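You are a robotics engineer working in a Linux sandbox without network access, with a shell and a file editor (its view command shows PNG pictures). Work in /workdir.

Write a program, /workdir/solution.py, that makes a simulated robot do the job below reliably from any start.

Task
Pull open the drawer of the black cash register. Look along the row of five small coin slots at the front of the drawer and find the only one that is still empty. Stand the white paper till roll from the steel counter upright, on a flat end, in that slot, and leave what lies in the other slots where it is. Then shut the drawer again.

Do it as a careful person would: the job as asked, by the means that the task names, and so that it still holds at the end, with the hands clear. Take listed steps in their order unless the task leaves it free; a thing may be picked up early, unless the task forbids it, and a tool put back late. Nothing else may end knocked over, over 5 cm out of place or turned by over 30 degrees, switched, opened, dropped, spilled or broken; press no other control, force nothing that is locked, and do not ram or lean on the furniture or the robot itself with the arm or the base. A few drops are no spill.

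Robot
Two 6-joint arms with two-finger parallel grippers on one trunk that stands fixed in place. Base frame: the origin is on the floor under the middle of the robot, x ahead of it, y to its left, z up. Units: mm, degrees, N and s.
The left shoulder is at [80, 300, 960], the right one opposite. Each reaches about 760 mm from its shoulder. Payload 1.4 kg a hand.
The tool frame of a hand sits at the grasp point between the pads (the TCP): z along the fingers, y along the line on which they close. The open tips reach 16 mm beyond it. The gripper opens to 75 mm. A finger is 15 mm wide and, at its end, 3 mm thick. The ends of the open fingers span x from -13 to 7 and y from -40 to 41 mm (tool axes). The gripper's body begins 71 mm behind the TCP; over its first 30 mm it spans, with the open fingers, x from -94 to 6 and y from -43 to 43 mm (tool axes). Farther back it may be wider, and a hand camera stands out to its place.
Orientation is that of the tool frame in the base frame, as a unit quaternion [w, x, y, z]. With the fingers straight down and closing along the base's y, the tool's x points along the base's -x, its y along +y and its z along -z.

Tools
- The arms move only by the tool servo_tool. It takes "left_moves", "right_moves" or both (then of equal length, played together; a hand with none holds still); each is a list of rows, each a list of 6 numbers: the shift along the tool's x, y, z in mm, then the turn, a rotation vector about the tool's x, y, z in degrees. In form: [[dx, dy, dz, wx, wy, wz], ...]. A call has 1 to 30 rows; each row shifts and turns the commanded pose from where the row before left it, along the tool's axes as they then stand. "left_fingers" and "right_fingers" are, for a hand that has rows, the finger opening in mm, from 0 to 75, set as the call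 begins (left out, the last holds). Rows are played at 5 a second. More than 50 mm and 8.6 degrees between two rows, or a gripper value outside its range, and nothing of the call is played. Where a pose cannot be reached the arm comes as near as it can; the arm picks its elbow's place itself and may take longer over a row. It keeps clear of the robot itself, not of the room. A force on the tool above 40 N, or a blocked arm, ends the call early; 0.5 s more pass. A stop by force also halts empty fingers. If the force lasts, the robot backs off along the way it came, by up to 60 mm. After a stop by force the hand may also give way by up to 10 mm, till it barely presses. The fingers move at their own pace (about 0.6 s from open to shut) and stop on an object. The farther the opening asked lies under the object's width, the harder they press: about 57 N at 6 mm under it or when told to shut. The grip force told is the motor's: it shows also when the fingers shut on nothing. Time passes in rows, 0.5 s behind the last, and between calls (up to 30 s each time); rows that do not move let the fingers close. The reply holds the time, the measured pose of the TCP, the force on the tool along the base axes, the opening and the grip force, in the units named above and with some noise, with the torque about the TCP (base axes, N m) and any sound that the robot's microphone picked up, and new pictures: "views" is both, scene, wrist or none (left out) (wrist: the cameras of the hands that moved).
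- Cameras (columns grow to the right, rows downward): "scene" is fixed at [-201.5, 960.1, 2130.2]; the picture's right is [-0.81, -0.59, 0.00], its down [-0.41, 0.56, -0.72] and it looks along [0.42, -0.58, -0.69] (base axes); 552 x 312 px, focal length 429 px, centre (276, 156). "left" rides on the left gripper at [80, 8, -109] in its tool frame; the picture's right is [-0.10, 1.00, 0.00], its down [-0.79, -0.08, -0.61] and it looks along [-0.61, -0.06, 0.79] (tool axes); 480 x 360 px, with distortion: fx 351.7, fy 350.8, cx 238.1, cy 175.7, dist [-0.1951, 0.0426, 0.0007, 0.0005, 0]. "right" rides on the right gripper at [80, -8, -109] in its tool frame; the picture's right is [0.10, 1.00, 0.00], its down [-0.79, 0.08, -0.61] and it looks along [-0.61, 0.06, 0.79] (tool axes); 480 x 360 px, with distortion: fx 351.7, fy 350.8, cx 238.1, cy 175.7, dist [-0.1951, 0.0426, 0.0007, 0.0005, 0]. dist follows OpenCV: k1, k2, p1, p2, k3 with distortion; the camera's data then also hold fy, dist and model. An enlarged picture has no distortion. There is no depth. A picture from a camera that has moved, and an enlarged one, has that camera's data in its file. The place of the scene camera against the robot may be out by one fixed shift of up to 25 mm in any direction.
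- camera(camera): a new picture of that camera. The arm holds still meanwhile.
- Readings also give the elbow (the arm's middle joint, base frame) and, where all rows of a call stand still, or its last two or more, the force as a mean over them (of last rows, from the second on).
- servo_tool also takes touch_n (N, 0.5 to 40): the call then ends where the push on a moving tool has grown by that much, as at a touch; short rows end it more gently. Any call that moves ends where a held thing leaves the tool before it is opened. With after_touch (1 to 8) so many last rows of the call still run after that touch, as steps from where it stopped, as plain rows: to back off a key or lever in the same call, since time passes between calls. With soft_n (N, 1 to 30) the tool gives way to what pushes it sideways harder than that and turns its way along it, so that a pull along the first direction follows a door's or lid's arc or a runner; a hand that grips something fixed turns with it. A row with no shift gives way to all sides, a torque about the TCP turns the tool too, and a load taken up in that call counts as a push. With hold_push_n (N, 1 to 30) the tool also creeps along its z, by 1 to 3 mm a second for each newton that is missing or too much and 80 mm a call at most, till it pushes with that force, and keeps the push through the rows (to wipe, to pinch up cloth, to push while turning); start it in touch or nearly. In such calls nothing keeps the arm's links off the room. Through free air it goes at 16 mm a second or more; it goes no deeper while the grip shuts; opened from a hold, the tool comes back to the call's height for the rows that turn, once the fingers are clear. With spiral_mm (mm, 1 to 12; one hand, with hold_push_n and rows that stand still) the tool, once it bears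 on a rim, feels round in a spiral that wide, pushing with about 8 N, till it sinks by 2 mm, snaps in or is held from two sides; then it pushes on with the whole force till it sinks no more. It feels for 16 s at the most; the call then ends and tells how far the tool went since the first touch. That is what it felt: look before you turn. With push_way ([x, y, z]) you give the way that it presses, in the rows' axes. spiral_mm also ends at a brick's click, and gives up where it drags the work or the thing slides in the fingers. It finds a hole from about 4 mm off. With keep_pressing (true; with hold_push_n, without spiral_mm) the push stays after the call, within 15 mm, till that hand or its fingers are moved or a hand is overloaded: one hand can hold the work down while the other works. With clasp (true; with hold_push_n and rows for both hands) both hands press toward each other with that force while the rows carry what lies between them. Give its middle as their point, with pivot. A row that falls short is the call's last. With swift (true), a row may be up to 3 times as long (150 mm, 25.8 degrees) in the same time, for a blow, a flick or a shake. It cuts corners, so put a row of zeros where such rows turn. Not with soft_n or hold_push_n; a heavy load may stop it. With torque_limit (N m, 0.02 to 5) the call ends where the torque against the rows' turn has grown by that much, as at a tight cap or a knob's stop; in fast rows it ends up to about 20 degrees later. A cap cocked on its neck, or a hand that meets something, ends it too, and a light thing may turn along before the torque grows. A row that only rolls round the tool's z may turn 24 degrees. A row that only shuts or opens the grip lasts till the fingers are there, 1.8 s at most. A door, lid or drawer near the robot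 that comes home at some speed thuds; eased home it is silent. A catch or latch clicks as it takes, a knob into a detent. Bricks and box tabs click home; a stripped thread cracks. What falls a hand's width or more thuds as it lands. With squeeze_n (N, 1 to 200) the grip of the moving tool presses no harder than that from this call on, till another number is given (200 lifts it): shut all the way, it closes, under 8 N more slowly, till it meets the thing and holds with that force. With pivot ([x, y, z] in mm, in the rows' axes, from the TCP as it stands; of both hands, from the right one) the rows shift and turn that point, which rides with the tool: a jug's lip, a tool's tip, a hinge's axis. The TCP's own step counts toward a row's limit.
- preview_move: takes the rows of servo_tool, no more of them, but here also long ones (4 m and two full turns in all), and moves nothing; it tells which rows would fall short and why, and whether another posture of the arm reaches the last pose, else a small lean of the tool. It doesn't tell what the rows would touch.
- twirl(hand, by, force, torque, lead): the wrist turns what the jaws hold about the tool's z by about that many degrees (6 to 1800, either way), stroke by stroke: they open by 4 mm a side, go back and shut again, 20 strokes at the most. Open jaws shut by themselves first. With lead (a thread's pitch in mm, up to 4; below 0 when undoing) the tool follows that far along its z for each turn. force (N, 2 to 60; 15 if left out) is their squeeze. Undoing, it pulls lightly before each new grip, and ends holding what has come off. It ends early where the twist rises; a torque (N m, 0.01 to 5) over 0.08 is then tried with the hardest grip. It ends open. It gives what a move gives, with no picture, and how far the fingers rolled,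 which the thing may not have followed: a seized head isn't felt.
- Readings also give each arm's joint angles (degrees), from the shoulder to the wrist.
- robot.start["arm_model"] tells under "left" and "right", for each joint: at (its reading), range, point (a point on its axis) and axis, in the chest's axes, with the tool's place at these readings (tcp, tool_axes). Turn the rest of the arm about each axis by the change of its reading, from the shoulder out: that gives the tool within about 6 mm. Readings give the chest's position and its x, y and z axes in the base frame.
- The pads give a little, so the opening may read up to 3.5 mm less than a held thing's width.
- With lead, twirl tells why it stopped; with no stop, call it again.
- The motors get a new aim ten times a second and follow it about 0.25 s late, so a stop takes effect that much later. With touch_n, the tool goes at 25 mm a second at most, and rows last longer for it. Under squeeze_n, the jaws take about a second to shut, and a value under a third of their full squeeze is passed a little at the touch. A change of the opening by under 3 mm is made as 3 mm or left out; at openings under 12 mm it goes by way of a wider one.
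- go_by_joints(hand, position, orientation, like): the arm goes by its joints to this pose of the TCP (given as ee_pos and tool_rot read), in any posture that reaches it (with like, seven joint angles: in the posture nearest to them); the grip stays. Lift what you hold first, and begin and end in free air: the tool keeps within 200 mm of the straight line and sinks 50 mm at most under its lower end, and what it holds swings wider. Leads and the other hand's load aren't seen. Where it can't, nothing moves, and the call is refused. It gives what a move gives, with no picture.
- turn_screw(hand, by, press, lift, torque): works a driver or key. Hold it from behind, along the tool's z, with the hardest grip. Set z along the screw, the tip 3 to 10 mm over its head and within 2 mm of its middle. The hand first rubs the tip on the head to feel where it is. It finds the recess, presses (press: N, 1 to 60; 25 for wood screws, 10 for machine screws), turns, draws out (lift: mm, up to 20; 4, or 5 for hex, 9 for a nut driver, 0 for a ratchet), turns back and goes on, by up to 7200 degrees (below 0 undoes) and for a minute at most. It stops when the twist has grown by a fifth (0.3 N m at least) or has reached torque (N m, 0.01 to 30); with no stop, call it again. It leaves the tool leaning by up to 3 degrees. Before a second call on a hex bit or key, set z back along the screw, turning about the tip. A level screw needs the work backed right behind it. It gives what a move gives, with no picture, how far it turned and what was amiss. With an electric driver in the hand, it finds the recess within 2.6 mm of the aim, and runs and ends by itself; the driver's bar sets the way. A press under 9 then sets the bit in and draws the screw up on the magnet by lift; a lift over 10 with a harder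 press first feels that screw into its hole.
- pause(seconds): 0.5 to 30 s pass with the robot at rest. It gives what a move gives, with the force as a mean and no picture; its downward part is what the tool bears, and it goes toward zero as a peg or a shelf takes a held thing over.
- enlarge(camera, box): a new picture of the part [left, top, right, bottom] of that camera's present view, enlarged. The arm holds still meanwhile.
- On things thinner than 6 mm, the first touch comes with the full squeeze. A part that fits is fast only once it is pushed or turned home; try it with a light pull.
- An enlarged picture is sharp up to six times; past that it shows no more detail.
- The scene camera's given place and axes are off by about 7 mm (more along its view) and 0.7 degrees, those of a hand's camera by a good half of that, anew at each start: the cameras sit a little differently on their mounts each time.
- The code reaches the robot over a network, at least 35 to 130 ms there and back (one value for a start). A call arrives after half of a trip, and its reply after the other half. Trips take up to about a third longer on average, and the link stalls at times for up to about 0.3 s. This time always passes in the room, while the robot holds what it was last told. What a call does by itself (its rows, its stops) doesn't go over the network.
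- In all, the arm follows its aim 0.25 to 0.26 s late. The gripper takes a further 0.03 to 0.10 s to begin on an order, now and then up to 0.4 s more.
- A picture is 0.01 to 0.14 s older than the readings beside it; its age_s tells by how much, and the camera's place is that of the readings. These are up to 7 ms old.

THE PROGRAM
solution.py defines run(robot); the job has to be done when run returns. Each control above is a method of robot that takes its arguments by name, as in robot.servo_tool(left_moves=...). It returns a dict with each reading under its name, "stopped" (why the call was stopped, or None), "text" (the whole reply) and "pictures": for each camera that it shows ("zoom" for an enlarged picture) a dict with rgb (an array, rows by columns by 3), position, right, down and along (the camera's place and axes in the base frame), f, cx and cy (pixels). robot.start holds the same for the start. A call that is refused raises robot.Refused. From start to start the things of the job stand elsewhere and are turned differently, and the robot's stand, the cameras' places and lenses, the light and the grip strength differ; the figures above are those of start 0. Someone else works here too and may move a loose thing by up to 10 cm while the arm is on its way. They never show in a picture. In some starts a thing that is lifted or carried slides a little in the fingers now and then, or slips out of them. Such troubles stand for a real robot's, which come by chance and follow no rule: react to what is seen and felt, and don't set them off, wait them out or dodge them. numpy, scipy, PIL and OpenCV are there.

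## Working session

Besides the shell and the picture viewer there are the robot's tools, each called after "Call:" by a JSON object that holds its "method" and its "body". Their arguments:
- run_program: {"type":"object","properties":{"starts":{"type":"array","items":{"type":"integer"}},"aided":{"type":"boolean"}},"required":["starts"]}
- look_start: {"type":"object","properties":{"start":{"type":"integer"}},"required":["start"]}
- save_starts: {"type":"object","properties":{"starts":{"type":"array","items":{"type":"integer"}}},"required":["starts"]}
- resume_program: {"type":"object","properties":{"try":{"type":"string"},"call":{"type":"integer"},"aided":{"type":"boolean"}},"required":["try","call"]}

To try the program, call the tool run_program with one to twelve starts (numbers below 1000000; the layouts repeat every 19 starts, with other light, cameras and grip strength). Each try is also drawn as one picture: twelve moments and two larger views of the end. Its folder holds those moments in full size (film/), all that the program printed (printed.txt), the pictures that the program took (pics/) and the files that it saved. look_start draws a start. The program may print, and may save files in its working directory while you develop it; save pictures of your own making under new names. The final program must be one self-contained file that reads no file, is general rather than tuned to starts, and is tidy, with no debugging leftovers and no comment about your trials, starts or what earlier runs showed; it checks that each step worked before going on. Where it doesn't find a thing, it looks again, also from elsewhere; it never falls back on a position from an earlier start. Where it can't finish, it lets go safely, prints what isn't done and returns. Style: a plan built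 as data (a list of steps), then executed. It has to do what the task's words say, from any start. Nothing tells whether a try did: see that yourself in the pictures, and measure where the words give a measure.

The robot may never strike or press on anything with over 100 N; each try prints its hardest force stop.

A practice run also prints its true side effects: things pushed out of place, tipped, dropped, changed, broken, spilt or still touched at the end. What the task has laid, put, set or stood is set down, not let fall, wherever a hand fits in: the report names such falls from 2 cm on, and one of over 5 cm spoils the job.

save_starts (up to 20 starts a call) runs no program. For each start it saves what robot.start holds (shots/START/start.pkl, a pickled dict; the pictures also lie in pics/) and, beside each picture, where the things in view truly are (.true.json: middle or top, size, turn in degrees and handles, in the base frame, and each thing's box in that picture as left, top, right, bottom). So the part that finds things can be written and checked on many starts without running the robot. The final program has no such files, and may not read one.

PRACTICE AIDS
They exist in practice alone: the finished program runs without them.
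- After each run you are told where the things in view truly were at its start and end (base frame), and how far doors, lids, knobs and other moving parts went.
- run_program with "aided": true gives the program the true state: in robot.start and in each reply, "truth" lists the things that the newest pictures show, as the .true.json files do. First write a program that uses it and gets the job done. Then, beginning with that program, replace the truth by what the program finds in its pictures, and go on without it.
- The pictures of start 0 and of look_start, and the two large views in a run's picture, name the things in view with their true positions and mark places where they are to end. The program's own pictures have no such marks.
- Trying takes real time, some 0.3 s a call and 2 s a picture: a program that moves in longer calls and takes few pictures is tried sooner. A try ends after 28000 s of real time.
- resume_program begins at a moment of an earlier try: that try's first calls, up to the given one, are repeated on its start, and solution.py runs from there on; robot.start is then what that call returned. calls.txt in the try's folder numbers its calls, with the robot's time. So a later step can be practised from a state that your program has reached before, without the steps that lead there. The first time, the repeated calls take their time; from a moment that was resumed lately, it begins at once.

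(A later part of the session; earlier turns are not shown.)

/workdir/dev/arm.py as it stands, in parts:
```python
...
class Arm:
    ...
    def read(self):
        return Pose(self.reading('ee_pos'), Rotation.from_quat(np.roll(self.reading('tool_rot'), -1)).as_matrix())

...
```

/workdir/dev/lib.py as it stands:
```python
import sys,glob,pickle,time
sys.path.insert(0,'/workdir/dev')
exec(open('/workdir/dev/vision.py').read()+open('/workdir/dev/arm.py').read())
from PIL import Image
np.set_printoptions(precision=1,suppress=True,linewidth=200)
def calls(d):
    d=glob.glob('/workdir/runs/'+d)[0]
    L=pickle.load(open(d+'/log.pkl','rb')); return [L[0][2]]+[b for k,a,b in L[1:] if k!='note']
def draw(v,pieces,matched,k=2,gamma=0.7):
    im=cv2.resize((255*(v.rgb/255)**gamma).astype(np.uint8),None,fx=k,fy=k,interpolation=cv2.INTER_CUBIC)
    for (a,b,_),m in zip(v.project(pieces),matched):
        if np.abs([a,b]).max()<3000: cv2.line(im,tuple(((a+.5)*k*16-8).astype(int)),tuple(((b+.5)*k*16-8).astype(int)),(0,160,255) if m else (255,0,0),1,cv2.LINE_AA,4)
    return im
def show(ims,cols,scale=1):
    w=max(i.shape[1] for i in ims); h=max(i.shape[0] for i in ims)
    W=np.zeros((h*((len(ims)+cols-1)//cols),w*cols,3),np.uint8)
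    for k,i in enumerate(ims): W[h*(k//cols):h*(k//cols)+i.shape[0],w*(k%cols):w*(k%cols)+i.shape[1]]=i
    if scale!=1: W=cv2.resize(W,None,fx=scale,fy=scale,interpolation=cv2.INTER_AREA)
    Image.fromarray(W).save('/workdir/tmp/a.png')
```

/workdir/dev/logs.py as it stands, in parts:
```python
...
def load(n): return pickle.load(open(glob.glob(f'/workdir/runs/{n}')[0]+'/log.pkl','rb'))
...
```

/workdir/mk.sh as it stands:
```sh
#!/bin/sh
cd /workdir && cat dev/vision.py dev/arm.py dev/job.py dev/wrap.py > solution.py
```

View /workdir/tmp/a.png

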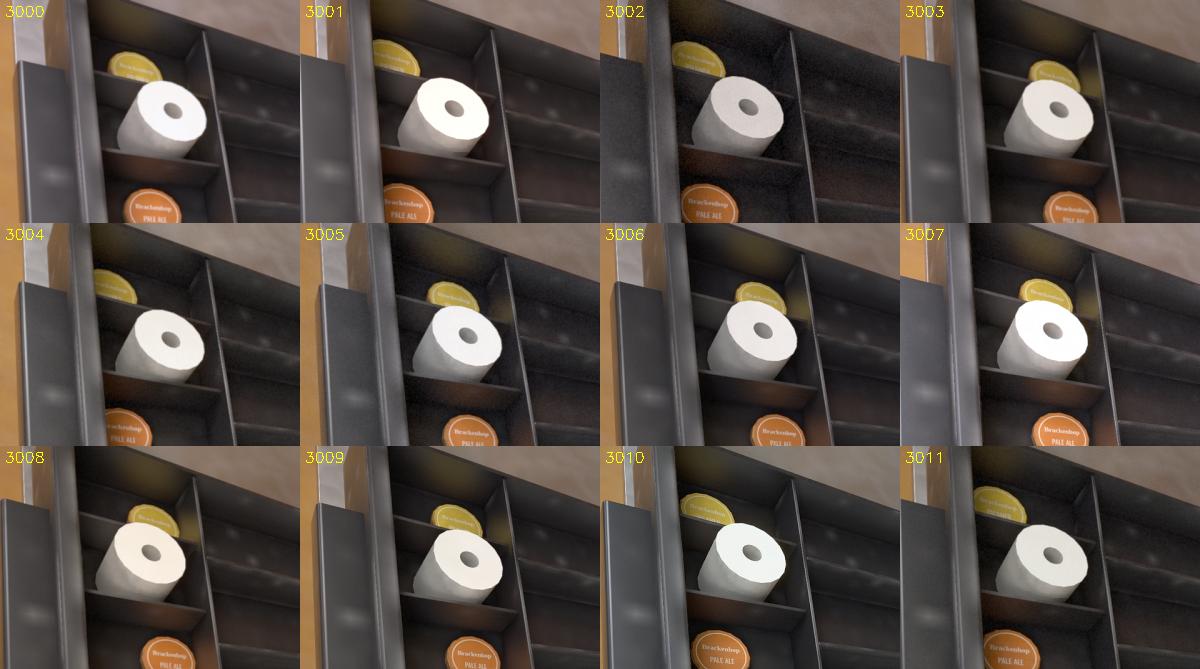

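View /workdir/runs/039_start3008/film.png

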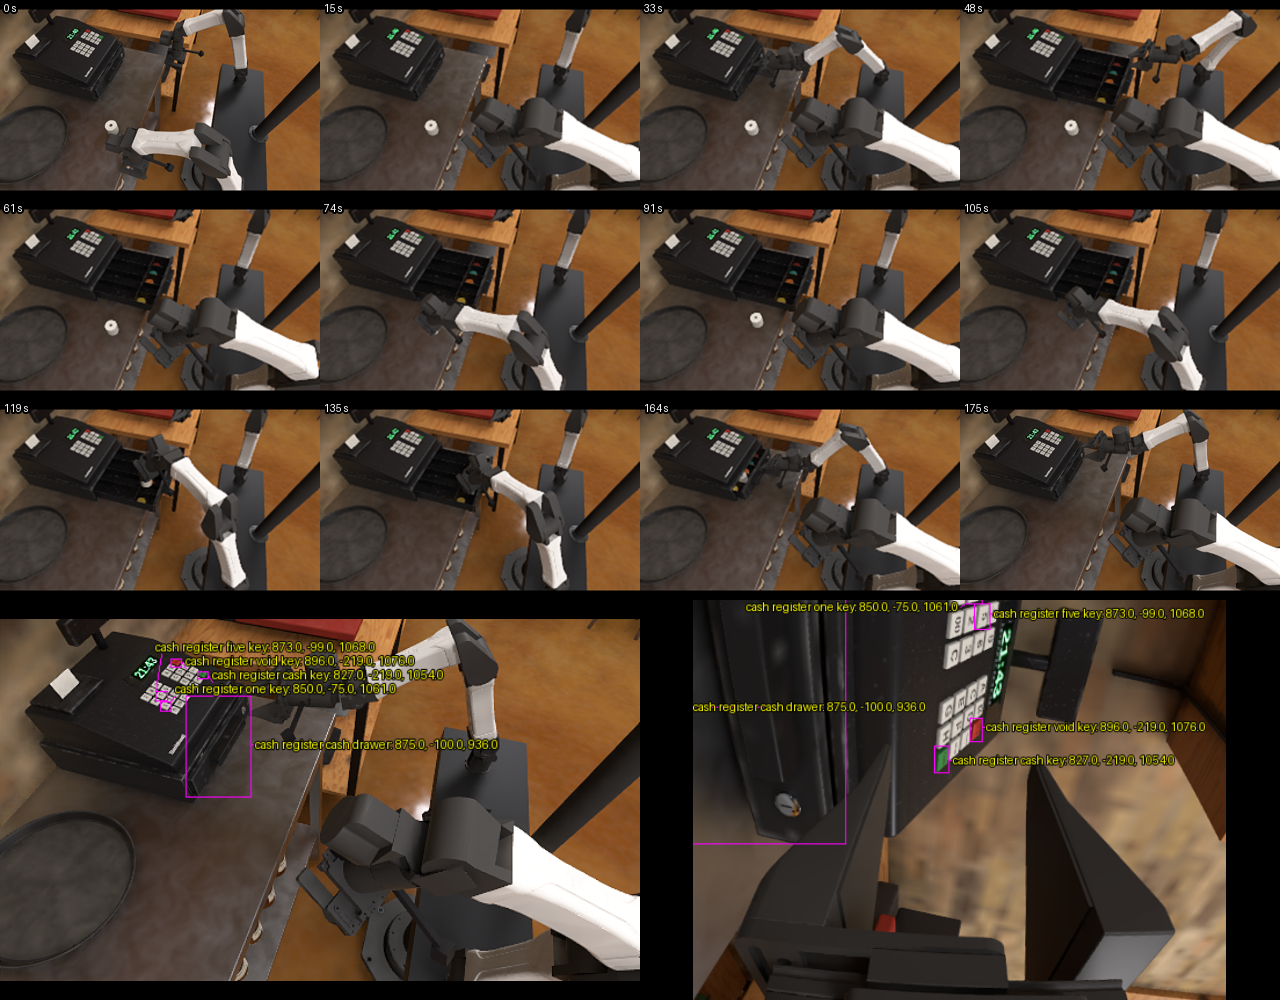

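Call:
{"method": "run_program", "body": {"starts": [3012,3013,3014,3015,3016,3017,3018,41237,77777,123456,500003,912345]}}

```text
start 3012: the program ran to its end; ended at 141 s after 66 calls; force stops 0; side effects: none; picture: runs/040_start3012/film.png
truly, at the start (base frame, mm): cash register cash drawer middle [825.0, -50.0, 936.0], slid to 0.0 (shut 0.0, open 300.0); till roll middle [556.0, 355.0, 925.0], turned 123.0 degrees; second cash register coin slot top [742.0, 12.0, 923.0], turned -90.0 degrees; cash register cash key middle [777.0, -169.0, 1054.0], slid to -0.0 (shut 0.0, open 2.0)
truly, at the end (base frame, mm): cash register cash drawer middle [825.0, -50.0, 936.0], slid to 0.0 (shut 0.0, open 300.0); till roll middle [746.0, 13.0, 948.0], turned 88.0 degrees; second cash register coin slot top [742.0, 12.0, 923.0], turned -90.0 degrees; cash register cash key middle [777.0, -169.0, 1054.0], slid to -0.0 (shut 0.0, open 2.0); beer token middle [720.0, -50.0, 926.0], turned 0.0 degrees; cash register one key middle [800.0, -25.0, 1061.0], slid to -0.0 (shut 0.0, open 2.0); cash register five key middle [823.0, -49.0, 1068.0], slid to -0.0 (shut 0.0, open 2.0); beer token middle [720.0, 75.0, 926.0], turned 0.0 degrees; cash register void key middle [846.0, -169.0, 1076.0], slid to -0.0 (shut 0.0, open 2.0)
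truly, parts that move: cash register cash drawer slides from 0 (shut) to 300 (open) mm: 0 at the start, 0 to 300 on the way, 0 at the end; cash register cash key slides from 0 (shut) to 2 (open) mm: -0 at the start, -0 to -0 on the way, -0 at the end; cash register void key slides from 0 (shut) to 2 (open) mm: -0 at the start, -0 to -0 on the way, -0 at the end; cash register one key slides from 0 (shut) to 2 (open) mm: -0 at the start, -0 to -0 on the way, -0 at the end; cash register five key slides from 0 (shut) to 2 (open) mm: -0 at the start, -0 to -0 on the way, -0 at the end
The roll stands in the empty slot and the drawer is shut.

start 3013: the program ran to its end; ended at 138 s after 65 calls; force stops 0; side effects: none; picture: runs/040_start3013/film.png
truly, at the start (base frame, mm): cash register cash drawer middle [875.0, -100.0, 936.0], slid to 0.0 (shut 0.0, open 300.0); till roll middle [554.0, 225.0, 925.0], turned -84.0 degrees; second cash register coin slot top [792.0, -38.0, 923.0], turned -90.0 degrees
truly, at the end (base frame, mm): cash register cash drawer middle [875.0, -100.0, 936.0], slid to 0.0 (shut 0.0, open 300.0); till roll middle [794.0, -37.0, 948.0], turned -95.0 degrees; beer token middle [769.0, -100.0, 926.0], turned 0.0 degrees; cash register one key middle [850.0, -75.0, 1061.0], slid to -0.0 (shut 0.0, open 2.0); cash register cash key middle [827.0, -219.0, 1054.0], slid to -0.0 (shut 0.0, open 2.0); cash register five key middle [873.0, -99.0, 1068.0], slid to -0.0 (shut 0.0, open 2.0); beer token middle [769.0, 25.0, 926.0], turned 0.0 degrees; cash register void key middle [896.0, -219.0, 1076.0], slid to -0.0 (shut 0.0, open 2.0)
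truly, parts that move: cash register cash drawer slides from 0 (shut) to 300 (open) mm: 0 at the start, 0 to 295.1 on the way, 0 at the end; cash register cash key slides from 0 (shut) to 2 (open) mm: -0 at the start, -0 to -0 on the way, -0 at the end; cash register one key slides from 0 (shut) to 2 (open) mm: -0 at the start, -0 to -0 on the way, -0 at the end; cash register five key slides from 0 (shut) to 2 (open) mm: -0 at the start, -0 to -0 on the way, -0 at the end; cash register void key slides from 0 (shut) to 2 (open) mm: -0 at the start, -0 to -0 on the way, -0 at the end
The roll stands in the empty slot and the drawer is shut.

start 3014: the program ran to its end; ended at 141 s after 65 calls; force stops 0; side effects: none; picture: runs/040_start3014/film.png
truly, at the start (base frame, mm): cash register cash drawer middle [825.0, -50.0, 936.0], slid to 0.0 (shut 0.0, open 300.0); till roll middle [467.0, 249.0, 925.0], turned 49.0 degrees; cash register cash key middle [777.0, -169.0, 1054.0], slid to -0.0 (shut 0.0, open 2.0)
truly, at the end (base frame, mm): cash register cash drawer middle [825.0, -50.0, 936.0], slid to -0.0 (shut 0.0, open 300.0); till roll middle [747.0, 12.0, 948.0], turned 33.0 degrees; cash register one key middle [800.0, -25.0, 1061.0], slid to -0.0 (shut 0.0, open 2.0); cash register cash key middle [777.0, -169.0, 1054.0], slid to -0.0 (shut 0.0, open 2.0); cash register five key middle [823.0, -49.0, 1068.0], slid to -0.0 (shut 0.0, open 2.0); beer token middle [762.0, -50.0, 926.0], turned 0.0 degrees; beer token middle [762.0, 75.0, 926.0], turned 0.0 degrees; cash register void key middle [846.0, -169.0, 1076.0], slid to -0.0 (shut 0.0, open 2.0)
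truly, parts that move: cash register cash drawer slides from 0 (shut) to 300 (open) mm: 0 at the start, 0 to 300 on the way, -0 at the end; cash register cash key slides from 0 (shut) to 2 (open) mm: -0 at the start, -0 to -0 on the way, -0 at the end; cash register void key slides from 0 (shut) to 2 (open) mm: -0 at the start, -0 to -0 on the way, -0 at the end; cash register one key slides from 0 (shut) to 2 (open) mm: -0 at the start, -0 to -0 on the way, -0 at the end; cash register five key slides from 0 (shut) to 2 (open) mm: -0 at the start, -0 to -0 on the way, -0 at the end
The roll stands in the empty slot and the drawer is shut.

start 3015: the program ran to its end; ended at 145 s after 65 calls; force stops 0; side effects: none; picture: runs/040_start3015/film.png
truly, at the start (base frame, mm): cash register cash drawer middle [825.0, -150.0, 936.0], slid to 0.0 (shut 0.0, open 300.0); till roll middle [478.0, 211.0, 925.0], turned 126.0 degrees; cash register cash key middle [777.0, -269.0, 1054.0], slid to -0.0 (shut 0.0, open 2.0)
truly, at the end (base frame, mm): cash register cash drawer middle [825.0, -150.0, 936.0], slid to 0.0 (shut 0.0, open 300.0); till roll middle [745.0, -86.0, 948.0], turned 113.0 degrees; cash register one key middle [800.0, -125.0, 1061.0], slid to -0.0 (shut 0.0, open 2.0); beer token middle [742.0, -150.0, 926.0], turned 0.0 degrees; cash register five key middle [823.0, -149.0, 1068.0], slid to -0.0 (shut 0.0, open 2.0); beer token middle [742.0, -25.0, 926.0], turned 0.0 degrees; cash register cash key middle [777.0, -269.0, 1054.0], slid to -0.0 (shut 0.0, open 2.0); cash register void key middle [846.0, -269.0, 1076.0], slid to -0.0 (shut 0.0, open 2.0)
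truly, parts that move: cash register cash drawer slides from 0 (shut) to 300 (open) mm: 0 at the start, 0 to 300 on the way, 0 at the end; cash register cash key slides from 0 (shut) to 2 (open) mm: -0 at the start, -0 to -0 on the way, -0 at the end; cash register void key slides from 0 (shut) to 2 (open) mm: -0 at the start, -0 to -0 on the way, -0 at the end; cash register one key slides from 0 (shut) to 2 (open) mm: -0 at the start, -0 to -0 on the way, -0 at the end; cash register five key slides from 0 (shut) to 2 (open) mm: -0 at the start, -0 to -0 on the way, -0 at the end
The roll stands in the empty slot and the drawer is shut.

start 3016: the program ran to its end; ended at 149 s after 68 calls; force stops 0; side effects: none; picture: runs/040_start3016/film.png
truly, at the start (base frame, mm): cash register cash drawer middle [875.0, -100.0, 936.0], slid to 0.0 (shut 0.0, open 300.0); till roll middle [569.0, 320.0, 925.0], turned 4.0 degrees
truly, at the end (base frame, mm): cash register cash drawer middle [875.0, -100.0, 936.0], slid to -0.0 (shut 0.0, open 300.0); till roll middle [796.0, -36.0, 948.0], turned -23.0 degrees; beer token middle [769.0, -100.0, 926.0], turned 0.0 degrees; cash register one key middle [850.0, -75.0, 1061.0], slid to -0.0 (shut 0.0, open 2.0); cash register cash key middle [827.0, -219.0, 1054.0], slid to -0.0 (shut 0.0, open 2.0); cash register five key middle [873.0, -99.0, 1068.0], slid to -0.0 (shut 0.0, open 2.0); beer token middle [769.0, 25.0, 926.0], turned 0.0 degrees; cash register void key middle [896.0, -219.0, 1076.0], slid to -0.0 (shut 0.0, open 2.0)
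truly, parts that move: cash register cash drawer slides from 0 (shut) to 300 (open) mm: 0 at the start, 0 to 299.7 on the way, -0 at the end; cash register cash key slides from 0 (shut) to 2 (open) mm: -0 at the start, -0 to -0 on the way, -0 at the end; cash register one key slides from 0 (shut) to 2 (open) mm: -0 at the start, -0 to -0 on the way, -0 at the end; cash register five key slides from 0 (shut) to 2 (open) mm: -0 at the start, -0 to -0 on the way, -0 at the end; cash register void key slides from 0 (shut) to 2 (open) mm: -0 at the start, -0 to -0 on the way, -0 at the end
The roll stands in the empty slot and the drawer is shut.

start 3017: the program ran to its end; ended at 136 s after 65 calls; force stops 0; side effects: none; picture: runs/040_start3017/film.png
truly, at the start (base frame, mm): cash register cash drawer middle [875.0, -100.0, 936.0], slid to 0.0 (shut 0.0, open 300.0); till roll middle [631.0, 282.0, 925.0], turned 0.0 degrees
truly, at the end (base frame, mm): cash register cash drawer middle [875.0, -100.0, 936.0], slid to -0.0 (shut 0.0, open 300.0); till roll middle [793.0, -36.0, 948.0], turned -22.0 degrees; beer token middle [771.0, -100.0, 926.0], turned 0.0 degrees; cash register one key middle [850.0, -75.0, 1061.0], slid to -0.0 (shut 0.0, open 2.0); cash register cash key middle [827.0, -219.0, 1054.0], slid to -0.0 (shut 0.0, open 2.0); cash register five key middle [873.0, -99.0, 1068.0], slid to -0.0 (shut 0.0, open 2.0); beer token middle [771.0, 25.0, 926.0], turned 0.0 degrees; cash register void key middle [896.0, -219.0, 1076.0], slid to -0.0 (shut 0.0, open 2.0)
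truly, parts that move: cash register cash drawer slides from 0 (shut) to 300 (open) mm: 0 at the start, 0 to 289.9 on the way, -0 at the end; cash register cash key slides from 0 (shut) to 2 (open) mm: -0 at the start, -0 to -0 on the way, -0 at the end; cash register one key slides from 0 (shut) to 2 (open) mm: -0 at the start, -0 to -0 on the way, -0 at the end; cash register five key slides from 0 (shut) to 2 (open) mm: -0 at the start, -0 to -0 on the way, -0 at the end; cash register void key slides from 0 (shut) to 2 (open) mm: -0 at the start, -0 to -0 on the way, -0 at the end
The roll stands in the empty slot and the drawer is shut.

start 3018: the program ran to its end; ended at 140 s after 65 calls; force stops 0; side effects: none; picture: runs/040_start3018/film.png
truly, at the start (base frame, mm): cash register cash drawer middle [875.0, -100.0, 936.0], slid to 0.0 (shut 0.0, open 300.0); till roll middle [640.0, 258.0, 925.0], turned 4.0 degrees
truly, at the end (base frame, mm): cash register cash drawer middle [875.0, -100.0, 936.0], slid to 0.0 (shut 0.0, open 300.0); till roll middle [797.0, -38.0, 948.0], turned -17.0 degrees; cash register one key middle [850.0, -75.0, 1061.0], slid to -0.0 (shut 0.0, open 2.0); beer token middle [793.0, -100.0, 926.0], turned 0.0 degrees; cash register cash key middle [827.0, -219.0, 1054.0], slid to -0.0 (shut 0.0, open 2.0); cash register five key middle [873.0, -99.0, 1068.0], slid to -0.0 (shut 0.0, open 2.0); beer token middle [793.0, 25.0, 926.0], turned 0.0 degrees; cash register void key middle [896.0, -219.0, 1076.0], slid to -0.0 (shut 0.0, open 2.0)
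truly, parts that move: cash register cash drawer slides from 0 (shut) to 300 (open) mm: 0 at the start, 0 to 300 on the way, 0 at the end; cash register cash key slides from 0 (shut) to 2 (open) mm: -0 at the start, -0 to -0 on the way, -0 at the end; cash register one key slides from 0 (shut) to 2 (open) mm: -0 at the start, -0 to -0 on the way, -0 at the end; cash register five key slides from 0 (shut) to 2 (open) mm: -0 at the start, -0 to -0 on the way, -0 at the end; cash register void key slides from 0 (shut) to 2 (open) mm: -0 at the start, -0 to -0 on the way, -0 at the end
The roll stands in the empty slot and the drawer is shut.

start 41237: the program ran to its end; ended at 141 s after 66 calls; force stops 0; side effects: none; picture: runs/040_start41237/film.png
truly, at the start (base frame, mm): cash register cash drawer middle [875.0, -100.0, 936.0], slid to 0.0 (shut 0.0, open 300.0); till roll middle [622.0, 305.0, 925.0], turned 34.0 degrees
truly, at the end (base frame, mm): cash register cash drawer middle [875.0, -100.0, 936.0], slid to 0.0 (shut 0.0, open 300.0); till roll middle [795.0, -37.0, 948.0], turned 8.0 degrees; cash register one key middle [850.0, -75.0, 1061.0], slid to -0.0 (shut 0.0, open 2.0); cash register cash key middle [827.0, -219.0, 1054.0], slid to -0.0 (shut 0.0, open 2.0); cash register five key middle [873.0, -99.0, 1068.0], slid to -0.0 (shut 0.0, open 2.0); beer token middle [810.0, -100.0, 926.0], turned 0.0 degrees; beer token middle [810.0, 25.0, 926.0], turned 0.0 degrees; cash register void key middle [896.0, -219.0, 1076.0], slid to -0.0 (shut 0.0, open 2.0)
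truly, parts that move: cash register cash drawer slides from 0 (shut) to 300 (open) mm: 0 at the start, 0 to 293.3 on the way, 0 at the end; cash register cash key slides from 0 (shut) to 2 (open) mm: -0 at the start, -0 to -0 on the way, -0 at the end; cash register one key slides from 0 (shut) to 2 (open) mm: -0 at the start, -0 to -0 on the way, -0 at the end; cash register five key slides from 0 (shut) to 2 (open) mm: -0 at the start, -0 to -0 on the way, -0 at the end; cash register void key slides from 0 (shut) to 2 (open) mm: -0 at the start, -0 to -0 on the way, -0 at the end
The roll stands in the empty slot and the drawer is shut.

start 77777: the program ran to its end; ended at 136 s after 63 calls; force stops 1, the hardest at 48 N; side effects: none; picture: runs/040_start77777/film.png
truly, at the start (base frame, mm): cash register cash drawer middle [825.0, -50.0, 936.0], slid to 0.0 (shut 0.0, open 300.0); till roll middle [556.0, 355.0, 925.0], turned 123.0 degrees
truly, at the end (base frame, mm): cash register cash drawer middle [825.0, -50.0, 936.0], slid to 0.1 (shut 0.0, open 300.0); till roll middle [743.0, 17.0, 948.0], turned 83.0 degrees; cash register cash key middle [777.0, -169.0, 1054.0], slid to -0.0 (shut 0.0, open 2.0); beer token middle [720.0, -50.0, 926.0], turned 0.0 degrees; cash register one key middle [800.0, -25.0, 1061.0], slid to -0.0 (shut 0.0, open 2.0); cash register five key middle [823.0, -49.0, 1068.0], slid to -0.0 (shut 0.0, open 2.0); beer token middle [720.0, 75.0, 926.0], turned 0.0 degrees; cash register void key middle [846.0, -169.0, 1076.0], slid to -0.0 (shut 0.0, open 2.0)
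truly, parts that move: cash register cash drawer slides from 0 (shut) to 300 (open) mm: 0 at the start, 0 to 300 on the way, 0.1 at the end; cash register cash key slides from 0 (shut) to 2 (open) mm: -0 at the start, -0 to -0 on the way, -0 at the end; cash register void key slides from 0 (shut) to 2 (open) mm: -0 at the start, -0 to -0 on the way, -0 at the end; cash register one key slides from 0 (shut) to 2 (open) mm: -0 at the start, -0 to -0 on the way, -0 at the end; cash register five key slides from 0 (shut) to 2 (open) mm: -0 at the start, -0 to -0 on the way, -0 at the end
The roll stands in the empty slot and the drawer is shut.

start 123456: the program ran to its end; ended at 147 s after 67 calls; force stops 0; side effects: none; picture: runs/040_start123456/film.png
truly, at the start (base frame, mm): cash register cash drawer middle [825.0, -150.0, 936.0], slid to 0.0 (shut 0.0, open 300.0); till roll middle [478.0, 211.0, 925.0], turned 126.0 degrees; cash register cash key middle [777.0, -269.0, 1054.0], slid to -0.0 (shut 0.0, open 2.0)
truly, at the end (base frame, mm): cash register cash drawer middle [825.0, -150.0, 936.0], slid to 0.0 (shut 0.0, open 300.0); till roll middle [749.0, -87.0, 948.0], turned 111.0 degrees; cash register one key middle [800.0, -125.0, 1061.0], slid to -0.0 (shut 0.0, open 2.0); beer token middle [742.0, -150.0, 926.0], turned 0.0 degrees; beer token middle [742.0, -25.0, 926.0], turned 0.0 degrees; cash register five key middle [823.0, -149.0, 1068.0], slid to -0.0 (shut 0.0, open 2.0); cash register cash key middle [777.0, -269.0, 1054.0], slid to -0.0 (shut 0.0, open 2.0); cash register void key middle [846.0, -269.0, 1076.0], slid to -0.0 (shut 0.0, open 2.0)
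truly, parts that move: cash register cash drawer slides from 0 (shut) to 300 (open) mm: 0 at the start, 0 to 300 on the way, 0 at the end; cash register cash key slides from 0 (shut) to 2 (open) mm: -0 at the start, -0 to -0 on the way, -0 at the end; cash register void key slides from 0 (shut) to 2 (open) mm: -0 at the start, -0 to -0 on the way, -0 at the end; cash register one key slides from 0 (shut) to 2 (open) mm: -0 at the start, -0 to -0 on the way, -0 at the end; cash register five key slides from 0 (shut) to 2 (open) mm: -0 at the start, -0 to -0 on the way, -0 at the end
The roll stands in the empty slot and the drawer is shut.

start 500003: the program ran to its end; ended at 141 s after 67 calls; force stops 0; side effects: none; picture: runs/040_start500003/film.png
truly, at the start (base frame, mm): cash register cash drawer middle [875.0, -100.0, 936.0], slid to 0.0 (shut 0.0, open 300.0); till roll middle [605.0, 196.0, 925.0], turned -151.0 degrees
truly, at the end (base frame, mm): cash register cash drawer middle [875.0, -100.0, 936.0], slid to -0.0 (shut 0.0, open 300.0); till roll middle [799.0, -41.0, 948.0], turned 180.0 degrees; beer token middle [770.0, -100.0, 926.0], turned 0.0 degrees; cash register one key middle [850.0, -75.0, 1061.0], slid to -0.0 (shut 0.0, open 2.0); cash register cash key middle [827.0, -219.0, 1054.0], slid to -0.0 (shut 0.0, open 2.0); cash register five key middle [873.0, -99.0, 1068.0], slid to -0.0 (shut 0.0, open 2.0); beer token middle [770.0, 25.0, 926.0], turned 0.0 degrees; cash register void key middle [896.0, -219.0, 1076.0], slid to -0.0 (shut 0.0, open 2.0)
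truly, parts that move: cash register cash drawer slides from 0 (shut) to 300 (open) mm: 0 at the start, 0 to 286.7 on the way, -0 at the end; cash register cash key slides from 0 (shut) to 2 (open) mm: -0 at the start, -0 to -0 on the way, -0 at the end; cash register one key slides from 0 (shut) to 2 (open) mm: -0 at the start, -0 to -0 on the way, -0 at the end; cash register five key slides from 0 (shut) to 2 (open) mm: -0 at the start, -0 to -0 on the way, -0 at the end; cash register void key slides from 0 (shut) to 2 (open) mm: -0 at the start, -0 to -0 on the way, -0 at the end
The roll stands in the empty slot and the drawer is shut.

start 912345: the program ran to its end; ended at 139 s after 66 calls; force stops 0; side effects: none; picture: runs/040_start912345/film.png
truly, at the start (base frame, mm): cash register cash drawer middle [875.0, -150.0, 936.0], slid to 0.0 (shut 0.0, open 300.0); till roll middle [666.0, 126.0, 925.0], turned -39.0 degrees
truly, at the end (base frame, mm): cash register cash drawer middle [875.0, -150.0, 936.0], slid to -0.0 (shut 0.0, open 300.0); till roll middle [796.0, -88.0, 948.0], turned -47.0 degrees; cash register one key middle [850.0, -125.0, 1061.0], slid to -0.0 (shut 0.0, open 2.0); beer token middle [805.0, -150.0, 926.0], turned 0.0 degrees; cash register five key middle [873.0, -149.0, 1068.0], slid to -0.0 (shut 0.0, open 2.0); beer token middle [805.0, -25.0, 926.0], turned 0.0 degrees; cash register cash key middle [827.0, -269.0, 1054.0], slid to -0.0 (shut 0.0, open 2.0); cash register void key middle [896.0, -269.0, 1076.0], slid to -0.0 (shut 0.0, open 2.0)
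truly, parts that move: cash register cash drawer slides from 0 (shut) to 300 (open) mm: 0 at the start, 0 to 291.2 on the way, -0 at the end; cash register cash key slides from 0 (shut) to 2 (open) mm: -0 at the start, -0 to -0 on the way, -0 at the end; cash register one key slides from 0 (shut) to 2 (open) mm: -0 at the start, -0 to -0 on the way, -0 at the end; cash register five key slides from 0 (shut) to 2 (open) mm: -0 at the start, -0 to -0 on the way, -0 at the end; cash register void key slides from 0 (shut) to 2 (open) mm: -0 at the start, -0 to -0 on the way, -0 at the end
The roll stands in the empty slot and the drawer is shut.
```

```bash
cd /workdir && cut -c1-230 runs/040_start77777/calls.txt | sed -n '14,32p;52,66p'; grep -c . runs/040_start77777/calls.txt
```

```text
14 31.7 s servo_tool
15 32.9 s servo_tool
16 34.5 s servo_tool
17 39.9 s servo_tool
18 41.3 s servo_tool
19 42.9 s servo_tool
20 45.7 s servo_tool
21 47.0 s servo_tool
22 52.2 s servo_tool
23 53.0 s servo_tool
24 54.7 s servo_tool
25 55.5 s servo_tool
26 56.6 s servo_tool
27 58.7 s enlarge
28 58.9 s enlarge
29 61.9 s servo_tool
30 62.7 s servo_tool
31 65.6 s servo_tool
32 66.3 s servo_tool
52 106.2 s servo_tool
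53 106.5 s enlarge
54 112.1 s servo_tool
55 114.1 s servo_tool
56 116.5 s servo_tool
57 119.2 s servo_tool
58 120.8 s servo_tool
59 126.7 s servo_tool
60 129.2 s servo_tool
61 130.7 s servo_tool
62 133.1 s servo_tool
63 135.7 s servo_tool
63
```

```bash
cd /workdir && cmp solution.py dev/final_039.py && ./mk.sh
```

```text
(no output)
```

Call:
{"method": "run_program", "body": {"starts": [77777], "aided": true}}

```text
start 77777: the program ran to its end; ended at 138 s after 64 calls; force stops 0; side effects: none; picture: runs/041_start77777/film.png
truly, at the start (base frame, mm): cash register cash drawer middle [825.0, -50.0, 936.0], slid to 0.0 (shut 0.0, open 300.0); till roll middle [556.0, 355.0, 925.0], turned 123.0 degrees
truly, at the end (base frame, mm): cash register cash drawer middle [825.0, -50.0, 936.0], slid to 0.1 (shut 0.0, open 300.0); till roll middle [744.0, 13.0, 948.0], turned 91.0 degrees; beer token middle [720.0, -50.0, 926.0], turned 0.0 degrees; cash register cash key middle [777.0, -169.0, 1054.0], slid to -0.0 (shut 0.0, open 2.0); cash register one key middle [800.0, -25.0, 1061.0], slid to -0.0 (shut 0.0, open 2.0); cash register five key middle [823.0, -49.0, 1068.0], slid to -0.0 (shut 0.0, open 2.0); beer token middle [720.0, 75.0, 926.0], turned 0.0 degrees; cash register void key middle [846.0, -169.0, 1076.0], slid to -0.0 (shut 0.0, open 2.0)
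truly, parts that move: cash register cash drawer slides from 0 (shut) to 300 (open) mm: 0 at the start, 0 to 300 on the way, 0.1 at the end; cash register cash key slides from 0 (shut) to 2 (open) mm: -0 at the start, -0 to -0 on the way, -0 at the end; cash register void key slides from 0 (shut) to 2 (open) mm: -0 at the start, -0 to -0 on the way, -0 at the end; cash register one key slides from 0 (shut) to 2 (open) mm: -0 at the start, -0 to -0 on the way, -0 at the end; cash register five key slides from 0 (shut) to 2 (open) mm: -0 at the start, -0 to -0 on the way, -0 at the end
The roll stands in the empty slot and the drawer is shut.
```

```bash
cd /workdir && python3 dev/sum.py '041*'; cat > dev/rt.py <<'E'
exec(open('/workdir/dev/lib.py').read())
L=pickle.load(open(glob.glob('/workdir/runs/'+sys.argv[1])[0]+'/log.pkl','rb')); n=-1
for k,a,b in L:
    if k=='note':
        if int(sys.argv[2])<=n<=int(sys.argv[3]) and a in('touch','grip','pulled','shut'): print('    ',a,b)
        continue
    n+=1
    if int(sys.argv[2])<=n<=int(sys.argv[3]) and k=='servo_tool' and 'right_moves' in a:
        t=[t['now'] for t in b.get('truth') or [] if 'drawer' in t['name']]
        print(n,b['time_s'],{x[-6:]:(len(y) if 'moves' in x else y) for x,y in a.items()},b['right_ee_pos'],b['right_contact_force'],b['right_opening'],t,(b['stopped'] or '')[:110],[l for l in b['text'].split('\n') if 'heard' in l])
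E
python3 dev/rt.py '041*' 12 22;python3 dev/rt.py '041*' 54 70
```

```text
start77777 T1,59 G28,64 C57/129 p44,h7,z22 o(-3,11,-2|4) o(-2,-2,0|0) D-3>-0,f2 R1,2 F(-8,2,-3|0.75,0.50) G28,65 S14c0
12 27.9 {'_moves': 5} [620.6, -89.1, 967.9] [-4.2, -1.9, 1.5] 54.1 [0.0]  []
13 30.5 {'_moves': 15, 'ouch_n': 9} [652.4, -87.5, 967.4] [-1.4, 0.5, -0.3] 54.1 [-0.0] stopped in row 10 (right hand): the force on the tool changed by as much as was asked; the commanded pose now  []
14 31.6 {'_moves': 8, 'ouch_n': 9} [652.4, -87.4, 967.4] [-1.4, -0.3, 0.7] 54.1 [-0.0] stopped in row 2 (right hand): the force on the tool changed by as much as was asked; the commanded pose now l []
15 32.8 {'_moves': 8, 'ouch_n': 13} [652.2, -86.9, 967.5] [0.3, -0.3, 0.3] 54.1 [-0.0] stopped in row 3 (right hand): the force on the tool changed by as much as was asked; the commanded pose now l []
     touch {'p': array([  1.2, -39. ,  58.7]), 'rise': 0}
16 34.4 {'_moves': 4, 'ingers': 0} [653.1, -86.1, 973.2] [-1.3, -1.1, 0.5] 28.1 [0.1]  []
     grip {'w': 28.1, 'p': array([  2.2, -38.2,  64.4])}
17 39.8 {'_moves': 24, 'soft_n': 8} [362.4, -85.6, 970.5] [3.9, 3.0, -0.4] 27.2 [290.0]  []
     pulled {'way': 288, 'd': array([-290.7,    0.5,   -2.7]), 'w': 27.2, 'f': array([ 3.9,  3. , -0.4])}
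18 41.2 {'_moves': 4, 'ingers': 54} [362.4, -85.1, 970.6] [-0.8, 1.3, -0.2] 54.2 [290.0]  []
19 42.8 {'_moves': 5} [331.7, -97.1, 966.9] [3.1, 1.3, -1.5] 54.2 [290.0]  []
20 45.8 {'_moves': 12} [359.3, -98.8, 1103.2] [-0.2, 1.0, -2.2] 54.2 [290.0]  []
22 52.4 {'_moves': 23, 'ingers': 0} [413.3, -196.4, 1200.4] [-2.7, 2.9, -2.3] 0.0 [290.0]  []
54 113.0 {'_moves': 7} [329.8, -85.3, 1009.1] [-0.7, -1.7, 2.8] 54.1 [300.0]  []
55 115.4 {'_moves': 9} [330.6, -84.7, 960.3] [-0.1, 0.7, 1.9] 54.1 [300.0]  []
56 116.8 {'_moves': 4} [330.8, -86.6, 969.6] [-0.3, 0.6, -1.5] 54.1 [300.0]  []
57 118.2 {'_moves': 4} [330.1, -83.3, 964.1] [0.1, 0.5, 3.7] 54.1 [300.0]  []
58 121.0 {'_moves': 11} [366.3, -85.2, 964.6] [-3.3, -1.7, 1.3] 54.1 [286.3]  []
59 122.7 {'_moves': 4, 'ingers': 0} [368.4, -84.5, 970.5] [-0.3, -0.3, 0.7] 28.1 [285.5]  []
     grip {'w': 28.1, 'p': array([  6. , -38.9,  65. ])}
60 128.6 {'_moves': 26, 'soft_n': 8} [617.9, -84.3, 972.6] [-4.7, -3.2, -0.4] 27.7 [35.0]  []
61 131.1 {'_moves': 16, 'ouch_n': 14} [653.2, -85.3, 973.4] [-0.8, 0.0, -0.8] 27.5 [0.0] stopped in row 10 (right hand): the force on the tool changed by as much as was asked; the commanded pose now  ['heard: click']
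     shut {'click': True, 'f': 14, 'p': array([0.1, 0.8, 0.2]), 'w': 27.5}
62 132.7 {'_moves': 4, 'ingers': 54} [652.4, -85.7, 968.8] [-5.1, -1.6, -0.1] 53.6 [-0.0]  []
63 135.1 {'_moves': 9} [552.6, -85.7, 965.1] [3.1, 0.6, -1.4] 53.6 [0.1]  []
64 137.7 {'_moves': 10} [584.8, -82.7, 1098.5] [0.3, 0.4, -3.0] 53.6 [0.1]  []
```

```bash
cd /workdir && paste <(awk '{printf "%s %.1f\n",$1,$2-p; p=$2}' runs/040_start77777/calls.txt) <(awk '{printf "%.1f\n",$2-p; p=$2}' runs/041_start77777/calls.txt) | tr '\t\n' '/;' ; echo; cat > solution.py <<'E'
def run(robot):
    print(robot.start.get('stopped'))
    print({k: v for k, v in robot.start.items() if k.startswith('right_') or k == 'time_s'})
E
```

```text
1 3.2/3.2;2 2.6/2.6;3 2.4/2.4;4 6.4/6.3;5 0.7/0.8;6 0.3/0.3;7 4.9/4.8;8 0.8/0.8;9 0.8/0.8;10 2.8/2.8;11 1.5/1.5;12 1.6/1.6;13 2.6/2.6;14 1.1/1.1;15 1.2/1.2;16 1.6/1.6;17 5.4/5.4;18 1.4/1.4;19 1.6/1.6;20 2.8/3.0;21 1.3/1.4;22 5.2/5.2;23 0.8/0.7;24 1.7/1.8;25 0.8/0.8;26 1.1/1.1;27 2.1/2.2;28 0.2/0.2;29 3.0/3.0;30 0.8/0.7;31 2.9/2.9;32 0.7/0.8;33 2.7/2.6;34 1.3/1.6;35 1.8/2.0;36 2.0/3.0;37 3.0/2.0;38 2.0/2.8;39 2.8/0.8;40 0.8/0.2;41 0.3/1.9;42 1.9/0.8;43 0.7/0.3;44 0.3/2.5;45 2.5/2.6;46 2.6/1.0;47 0.9/6.1;48 6.2/2.0;49 2.0/2.2;50 1.5/3.5;51 3.9/0.7;52 0.7/0.3;53 0.3/5.5;54 5.6/2.0;55 2.0/2.4;56 2.4/1.4;57 2.7/1.4;58 1.6/2.8;59 5.9/1.7;60 2.5/5.9;61 1.5/2.5;62 2.4/1.6;63 2.6/2.4;/2.6;
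```

Call:
{"method": "resume_program", "body": {"try": "040_start77777", "call": 60}}

```text
start 77777: the program ran to its end; ended at 129 s after 0 calls; force stops 1, the hardest at 48 N; side effects: register drawer is still touched; picture: runs/042_start77777/film.png
truly, at the start (base frame, mm): cash register cash drawer middle [825.0, -50.0, 936.0], slid to 0.0 (shut 0.0, open 300.0); till roll middle [556.0, 355.0, 925.0], turned 123.0 degrees
truly, at the end (base frame, mm): cash register cash drawer middle [825.0, -50.0, 936.0], slid to 0.0 (shut 0.0, open 300.0); cash register cash key middle [777.0, -169.0, 1054.0], slid to -0.0 (shut 0.0, open 2.0)
truly, parts that move: cash register cash drawer slides from 0 (shut) to 300 (open) mm: 0 at the start, 0 to 300 on the way, 0 at the end; cash register cash key slides from 0 (shut) to 2 (open) mm: -0 at the start, -0 to -0 on the way, -0 at the end
stopped in row 9 (right hand): the force on the tool changed by as much as was asked; the commanded pose now lies on the row's line, as far along as the tool got
{'time_s': 129.2, 'right_ee_pos': [652.1, -85.4, 973.1], 'right_tool_rot': [0.468, 0.527, 0.522, 0.48], 'right_contact_force': [-0.8, 0.2, -1.4], 'right_ft_torque': [0.09, -0.45, -0.13], 'right_opening': 26.4, 'right_grip_force': 52.5, 'right_joint angles': [21.7, 40.9, 0.0, 102.9, -47.5, 111.2, 93.2], 'right_elbow': [239.0, -229.1, 1159.9]}
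```

Call:
{"method": "resume_program", "body": {"try": "040_start77777", "call": 51}}

```text
start 77777: the program ran to its end; ended at 106 s after 0 calls; force stops 1, the hardest at 48 N; side effects: none; picture: runs/043_start77777/film.png
truly, at the start (base frame, mm): cash register cash drawer middle [825.0, -50.0, 936.0], slid to 0.0 (shut 0.0, open 300.0); till roll middle [556.0, 355.0, 925.0], turned 123.0 degrees
truly, at the end (base frame, mm): cash register cash drawer middle [525.0, -50.0, 936.0], slid to 300.0 (shut 0.0, open 300.0); till roll middle [443.0, 17.0, 948.0], turned 83.0 degrees; second cash register coin slot top [443.0, 12.0, 923.0], turned -90.0 degrees; beer token middle [420.0, -175.0, 926.0], turned 0.0 degrees; beer token middle [420.0, -112.0, 926.0], turned 0.0 degrees; beer token middle [420.0, 75.0, 926.0], turned 0.0 degrees; beer token middle [420.0, -50.0, 926.0], turned 0.0 degrees; cash register cash key middle [777.0, -169.0, 1054.0], slid to -0.0 (shut 0.0, open 2.0)
truly, parts that move: cash register cash drawer slides from 0 (shut) to 300 (open) mm: 0 at the start, 0 to 300 on the way, 300 at the end; cash register cash key slides from 0 (shut) to 2 (open) mm: -0 at the start, -0 to -0 on the way, -0 at the end
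None
{'time_s': 105.5, 'right_ee_pos': [395.7, -195.9, 1213.7], 'right_tool_rot': [-0.074, 0.534, 0.611, 0.579], 'right_contact_force': [-0.1, 0.3, -0.9], 'right_ft_torque': [-0.01, -0.01, 0.04], 'right_opening': 0.0, 'right_grip_force': 40.6, 'right_joint angles': [-11.0, -10.6, 0.0, 99.7, 41.7, 29.2, 101.5], 'right_elbow': [32.0, -295.1, 1218.9]}
```

Call:
{"method": "resume_program", "body": {"try": "040_start77777", "call": 17}}

```text
start 77777: the program ran to its end; ended at 40 s after 0 calls; force stops 0; side effects: register drawer is still touched; picture: runs/044_start77777/film.png
truly, at the start (base frame, mm): cash register cash drawer middle [825.0, -50.0, 936.0], slid to 0.0 (shut 0.0, open 300.0); till roll middle [556.0, 355.0, 925.0], turned 123.0 degrees
truly, at the end (base frame, mm): cash register cash drawer middle [535.0, -50.0, 936.0], slid to 290.4 (shut 0.0, open 300.0); till roll middle [556.0, 355.0, 925.0], turned 123.0 degrees; cash register cash key middle [777.0, -169.0, 1054.0], slid to -0.0 (shut 0.0, open 2.0)
truly, parts that move: cash register cash drawer slides from 0 (shut) to 300 (open) mm: 0 at the start, 0 to 290.4 on the way, 290.4 at the end; cash register cash key slides from 0 (shut) to 2 (open) mm: -0 at the start, -0 to -0 on the way, -0 at the end
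None
{'time_s': 39.9, 'right_ee_pos': [361.5, -85.7, 970.6], 'right_tool_rot': [0.445, 0.543, 0.537, 0.467], 'right_contact_force': [3.5, 5.4, -4.9], 'right_ft_torque': [0.49, -0.59, -0.25], 'right_opening': 27.2, 'right_grip_force': 52.5, 'right_joint angles': [50.4, -3.8, 0.0, 163.0, -54.7, 138.5, 102.7], 'right_elbow': [62.0, -298.1, 1222.9]}
```

```bash
cd /workdir && cat > dev/lt.py <<'E'
exec(open('/workdir/dev/lib.py').read())
L=pickle.load(open(glob.glob('/workdir/runs/'+sys.argv[1])[0]+'/log.pkl','rb')); n=-1
for k,a,b in L:
    if k=='note': continue
    n+=1
    if int(sys.argv[2])<=n<=int(sys.argv[3]) and k=='servo_tool':
        t=[t['now'] for t in b.get('truth') or [] if 'drawer' in t['name']]
        r=[(t['centre'],t['tilt']) for t in b.get('truth') or [] if 'roll' in t['name']]
        print(n,b['time_s'],{x[:1]+x[-4:]:(len(y) if 'moves' in x else y) for x,y in a.items()},b['left_ee_pos'],b['left_contact_force'],b['left_opening'],t,r,(b['stopped'] or '')[:110],[l for l in b['text'].split('\n') if 'heard' in l])
E
python3 dev/lt.py '041*' 37 53
```

```text
37 77.8 {'loves': 7} [508.0, 154.1, 1053.4] [1.3, 0.6, -3.1] 46.1 [290.0] [([509.0, 158.0, 1024.0], 2)]  []
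38 80.6 {'loves': 11} [446.9, 15.9, 1050.9] [-4.1, 3.2, -3.5] 46.1 [290.0] [([450.0, 24.0, 1022.0], 3)]  []
39 81.4 {'roves': 1, 'views': 'wrist'} [446.9, 15.8, 1050.9] [-3.5, 3.4, -3.6] 46.1 [290.0] [([450.0, 24.0, 1022.0], 3)]  []
41 83.5 {'loves': 6} [449.4, 5.5, 1023.0] [-0.6, -0.2, 0.9] 46.1 [290.0] [([450.0, 10.0, 994.0], 1)]  []
42 84.3 {'roves': 1, 'views': 'wrist'} [449.4, 5.6, 1023.0] [-1.9, 0.5, 0.3] 46.1 [290.0] [([450.0, 10.0, 994.0], 1)]  []
44 87.1 {'loves': 9} [453.2, 7.5, 1001.5] [1.7, -2.5, 2.3] 46.1 [290.0] [([454.0, 12.0, 972.0], 2)]  []
45 89.7 {'loves': 10} [453.1, 7.1, 977.7] [-0.5, -0.4, 2.1] 46.1 [290.0] [([454.0, 13.0, 949.0], 2)]  []
46 90.7 {'loves': 2} [452.8, 7.4, 978.1] [-1.5, 2.7, -2.9] 46.1 [290.0] [([455.0, 14.0, 949.0], 1)]  []
47 96.8 {'loves': 4, 'lgers': 58} [453.0, 7.8, 978.7] [2.3, -0.4, -1.0] 50.2 [289.9] [([454.0, 13.0, 948.0], 0)]  []
48 98.8 {'loves': 7} [444.2, 8.6, 980.6] [1.9, -1.3, -12.8] 50.5 [300.0] [([444.0, 13.0, 948.0], 0)]  []
49 101.0 {'loves': 8} [409.9, 28.7, 1088.3] [-1.1, 1.6, -3.3] 58.1 [300.0] [([444.0, 13.0, 948.0], 0)]  []
50 104.5 {'loves': 14, 'lgers': 75} [331.2, 284.4, 1137.0] [-2.1, -1.2, -2.7] 75.0 [300.0] [([444.0, 13.0, 948.0], 0)]  []
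51 105.2 {'roves': 1, 'views': 'wrist'} [331.2, 284.4, 1137.0] [-2.2, -2.0, -3.6] 75.0 [300.0] [([444.0, 13.0, 948.0], 0)]  []
53 111.0 {'roves': 24, 'rgers': 54} [331.3, 284.5, 1137.2] [-1.9, -0.6, -3.0] 75.0 [300.0] [([444.0, 13.0, 948.0], 0)]  []
```

```bash
cd /workdir && cp dev/final_039.py solution.py && cat > dev/rel.py <<'E'
exec(open('/workdir/dev/lib.py').read())
for d in sorted(sum((glob.glob('/workdir/runs/'+a) for a in sys.argv[1:]),[])):
    L=pickle.load(open(d+'/log.pkl','rb'))
    ks=[i for i,(k,a,b) in enumerate(L) if k=='note' and a=='release']
    if not ks: continue
    i=ks[-1]; g=[b for k,a,b in L[:i] if k=='note' and a=='grasp'][-1]
    before=[b for k,a,b in L[:i] if k!='note'][-1]
    R=[(a,b) for k,a,b in L[i:] if k=='servo_tool' and 'left_moves' in a]
    R=R[:[n for n,(a,b) in enumerate(R) if a.get('left_fingers')==75][0]]
    def T(b):
        t=[t['now'] for t in b.get('truth') or [] if 'drawer' in t['name']]; r=[t for t in b.get('truth') or [] if 'roll' in t['name']]
        return (t[0] if t else np.nan), (r[0]['centre'] if r else [np.nan]*3)
    print(d[18:],'p%.0f z%.0f'%(g['pitch'],g['rel'][2]),'w',*['%.1f'%b['left_opening'] for a,b in R],'fz',*['%.0f'%b['left_contact_force'][2] for a,b in R],'dz',*['%.0f'%(b['left_ee_pos'][2]-before['left_ee_pos'][2]) for a,b in R],'drawer %+.1f'%(T(R[-1][1])[0]-T(before)[0]),'t%.1f'%(R[-1][1]['time_s']-before['time_s']),*[b['stopped'][:60] for a,b in R if b['stopped']])
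E
python3 dev/rel.py '036*' '038*' '041*'
```

```text
start0 p44 z21 w 49.0 51.2 51.6 58.0 fz 1 -2 -10 -2 dz 2 1 4 108 drawer +13.6 t11.5
start10 p44 z20 w 45.6 56.7 57.7 57.7 fz 0 -0 -1 -2 dz 1 1 27 82 drawer -0.1 t6.5
start12 p44 z22 w 45.5 54.8 57.8 57.8 fz -1 -1 -2 -3 dz 1 1 34 82 drawer +5.4 t6.6
start13 p40 z21 w 49.0 52.2 58.2 58.2 fz -0 -0 -3 -2 dz -0 -0 24 88 drawer +9.6 t11.6
start14 p44 z20 w 48.8 50.1 50.4 57.7 fz 1 0 -10 -3 dz 0 1 2 115 drawer +12.5 t11.8
start15 p44 z21 w 47.9 51.8 57.8 57.8 fz -0 -0 -1 -3 dz 1 1 24 86 drawer +9.9 t11.2
start16 p44 z20 w 48.6 51.1 51.5 57.8 fz -1 -0 -8 -2 dz 1 1 3 106 drawer +12.3 t11.5
start17 p36 z20 w 49.0 58.0 58.0 58.0 fz 0 0 -1 1 dz 1 2 29 81 drawer -1.0 t6.8
start18 p40 z20 w 48.8 52.0 55.3 57.8 fz -3 0 -6 -3 dz 0 1 5 105 drawer +11.2 t11.3
start3 p32 z22 w 45.9 57.8 58.0 58.0 fz -1 -1 -3 0 dz 0 1 32 79 drawer -0.3 t6.7
start4 p40 z23 w 48.1 53.8 58.0 58.0 fz -0 2 -2 -1 dz 1 1 29 75 drawer +7.6 t11.4
start7 p44 z22 w 48.0 54.2 58.0 58.0 fz 1 1 -2 -1 dz 0 0 20 84 drawer +7.4 t6.5
start2000 p44 z20 w 47.9 50.9 51.7 58.1 fz -1 -1 -11 -3 dz 1 1 4 111 drawer +12.7 t11.4
start2001 p44 z24 w 45.7 54.7 57.6 57.6 fz 1 0 -3 2 dz 1 2 30 76 drawer +4.1 t6.8
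start2002 p44 z19 w 47.7 52.5 57.6 57.6 fz 2 1 -2 -2 dz -0 0 17 91 drawer +8.7 t11.4
start2003 p40 z23 w 48.6 57.4 57.8 57.8 fz -1 -1 -2 1 dz 0 1 32 77 drawer -1.0 t6.5
start2004 p40 z21 w 48.5 54.6 58.5 58.5 fz 0 1 -1 -2 dz 1 1 27 83 drawer +7.7 t6.6
start2005 p44 z22 w 45.9 51.8 58.0 58.0 fz -1 -0 -0 -1 dz 2 2 34 82 drawer +10.2 t11.1
start2006 p40 z18 w 47.4 54.6 58.4 58.4 fz 1 -2 -2 -0 dz 1 2 30 83 drawer +5.3 t6.9
start2007 p44 z22 w 47.9 53.5 58.1 58.1 fz -2 -3 -1 -3 dz 0 0 35 79 drawer +12.7 t11.2
start2008 p40 z20 w 48.8 55.2 57.7 57.7 fz -3 -1 -3 -1 dz 2 1 32 82 drawer +4.2 t7.1
start2009 p44 z21 w 48.3 50.1 50.6 58.2 fz 2 2 -10 -3 dz 0 0 2 109 drawer +12.6 t11.4
start2010 p44 z21 w 48.8 51.4 55.6 58.0 fz -4 -2 -6 -3 dz 0 1 6 102 drawer +10.3 t11.5
start2011 p44 z21 w 48.8 51.3 51.5 57.7 fz 1 -1 -9 -4 dz 1 1 3 106 drawer +13.5 t12.2
start77777 p44 z22 w 46.1 50.2 50.5 58.1 fz -3 -1 -13 -3 dz 0 1 3 111 drawer +10.0 t11.3
```

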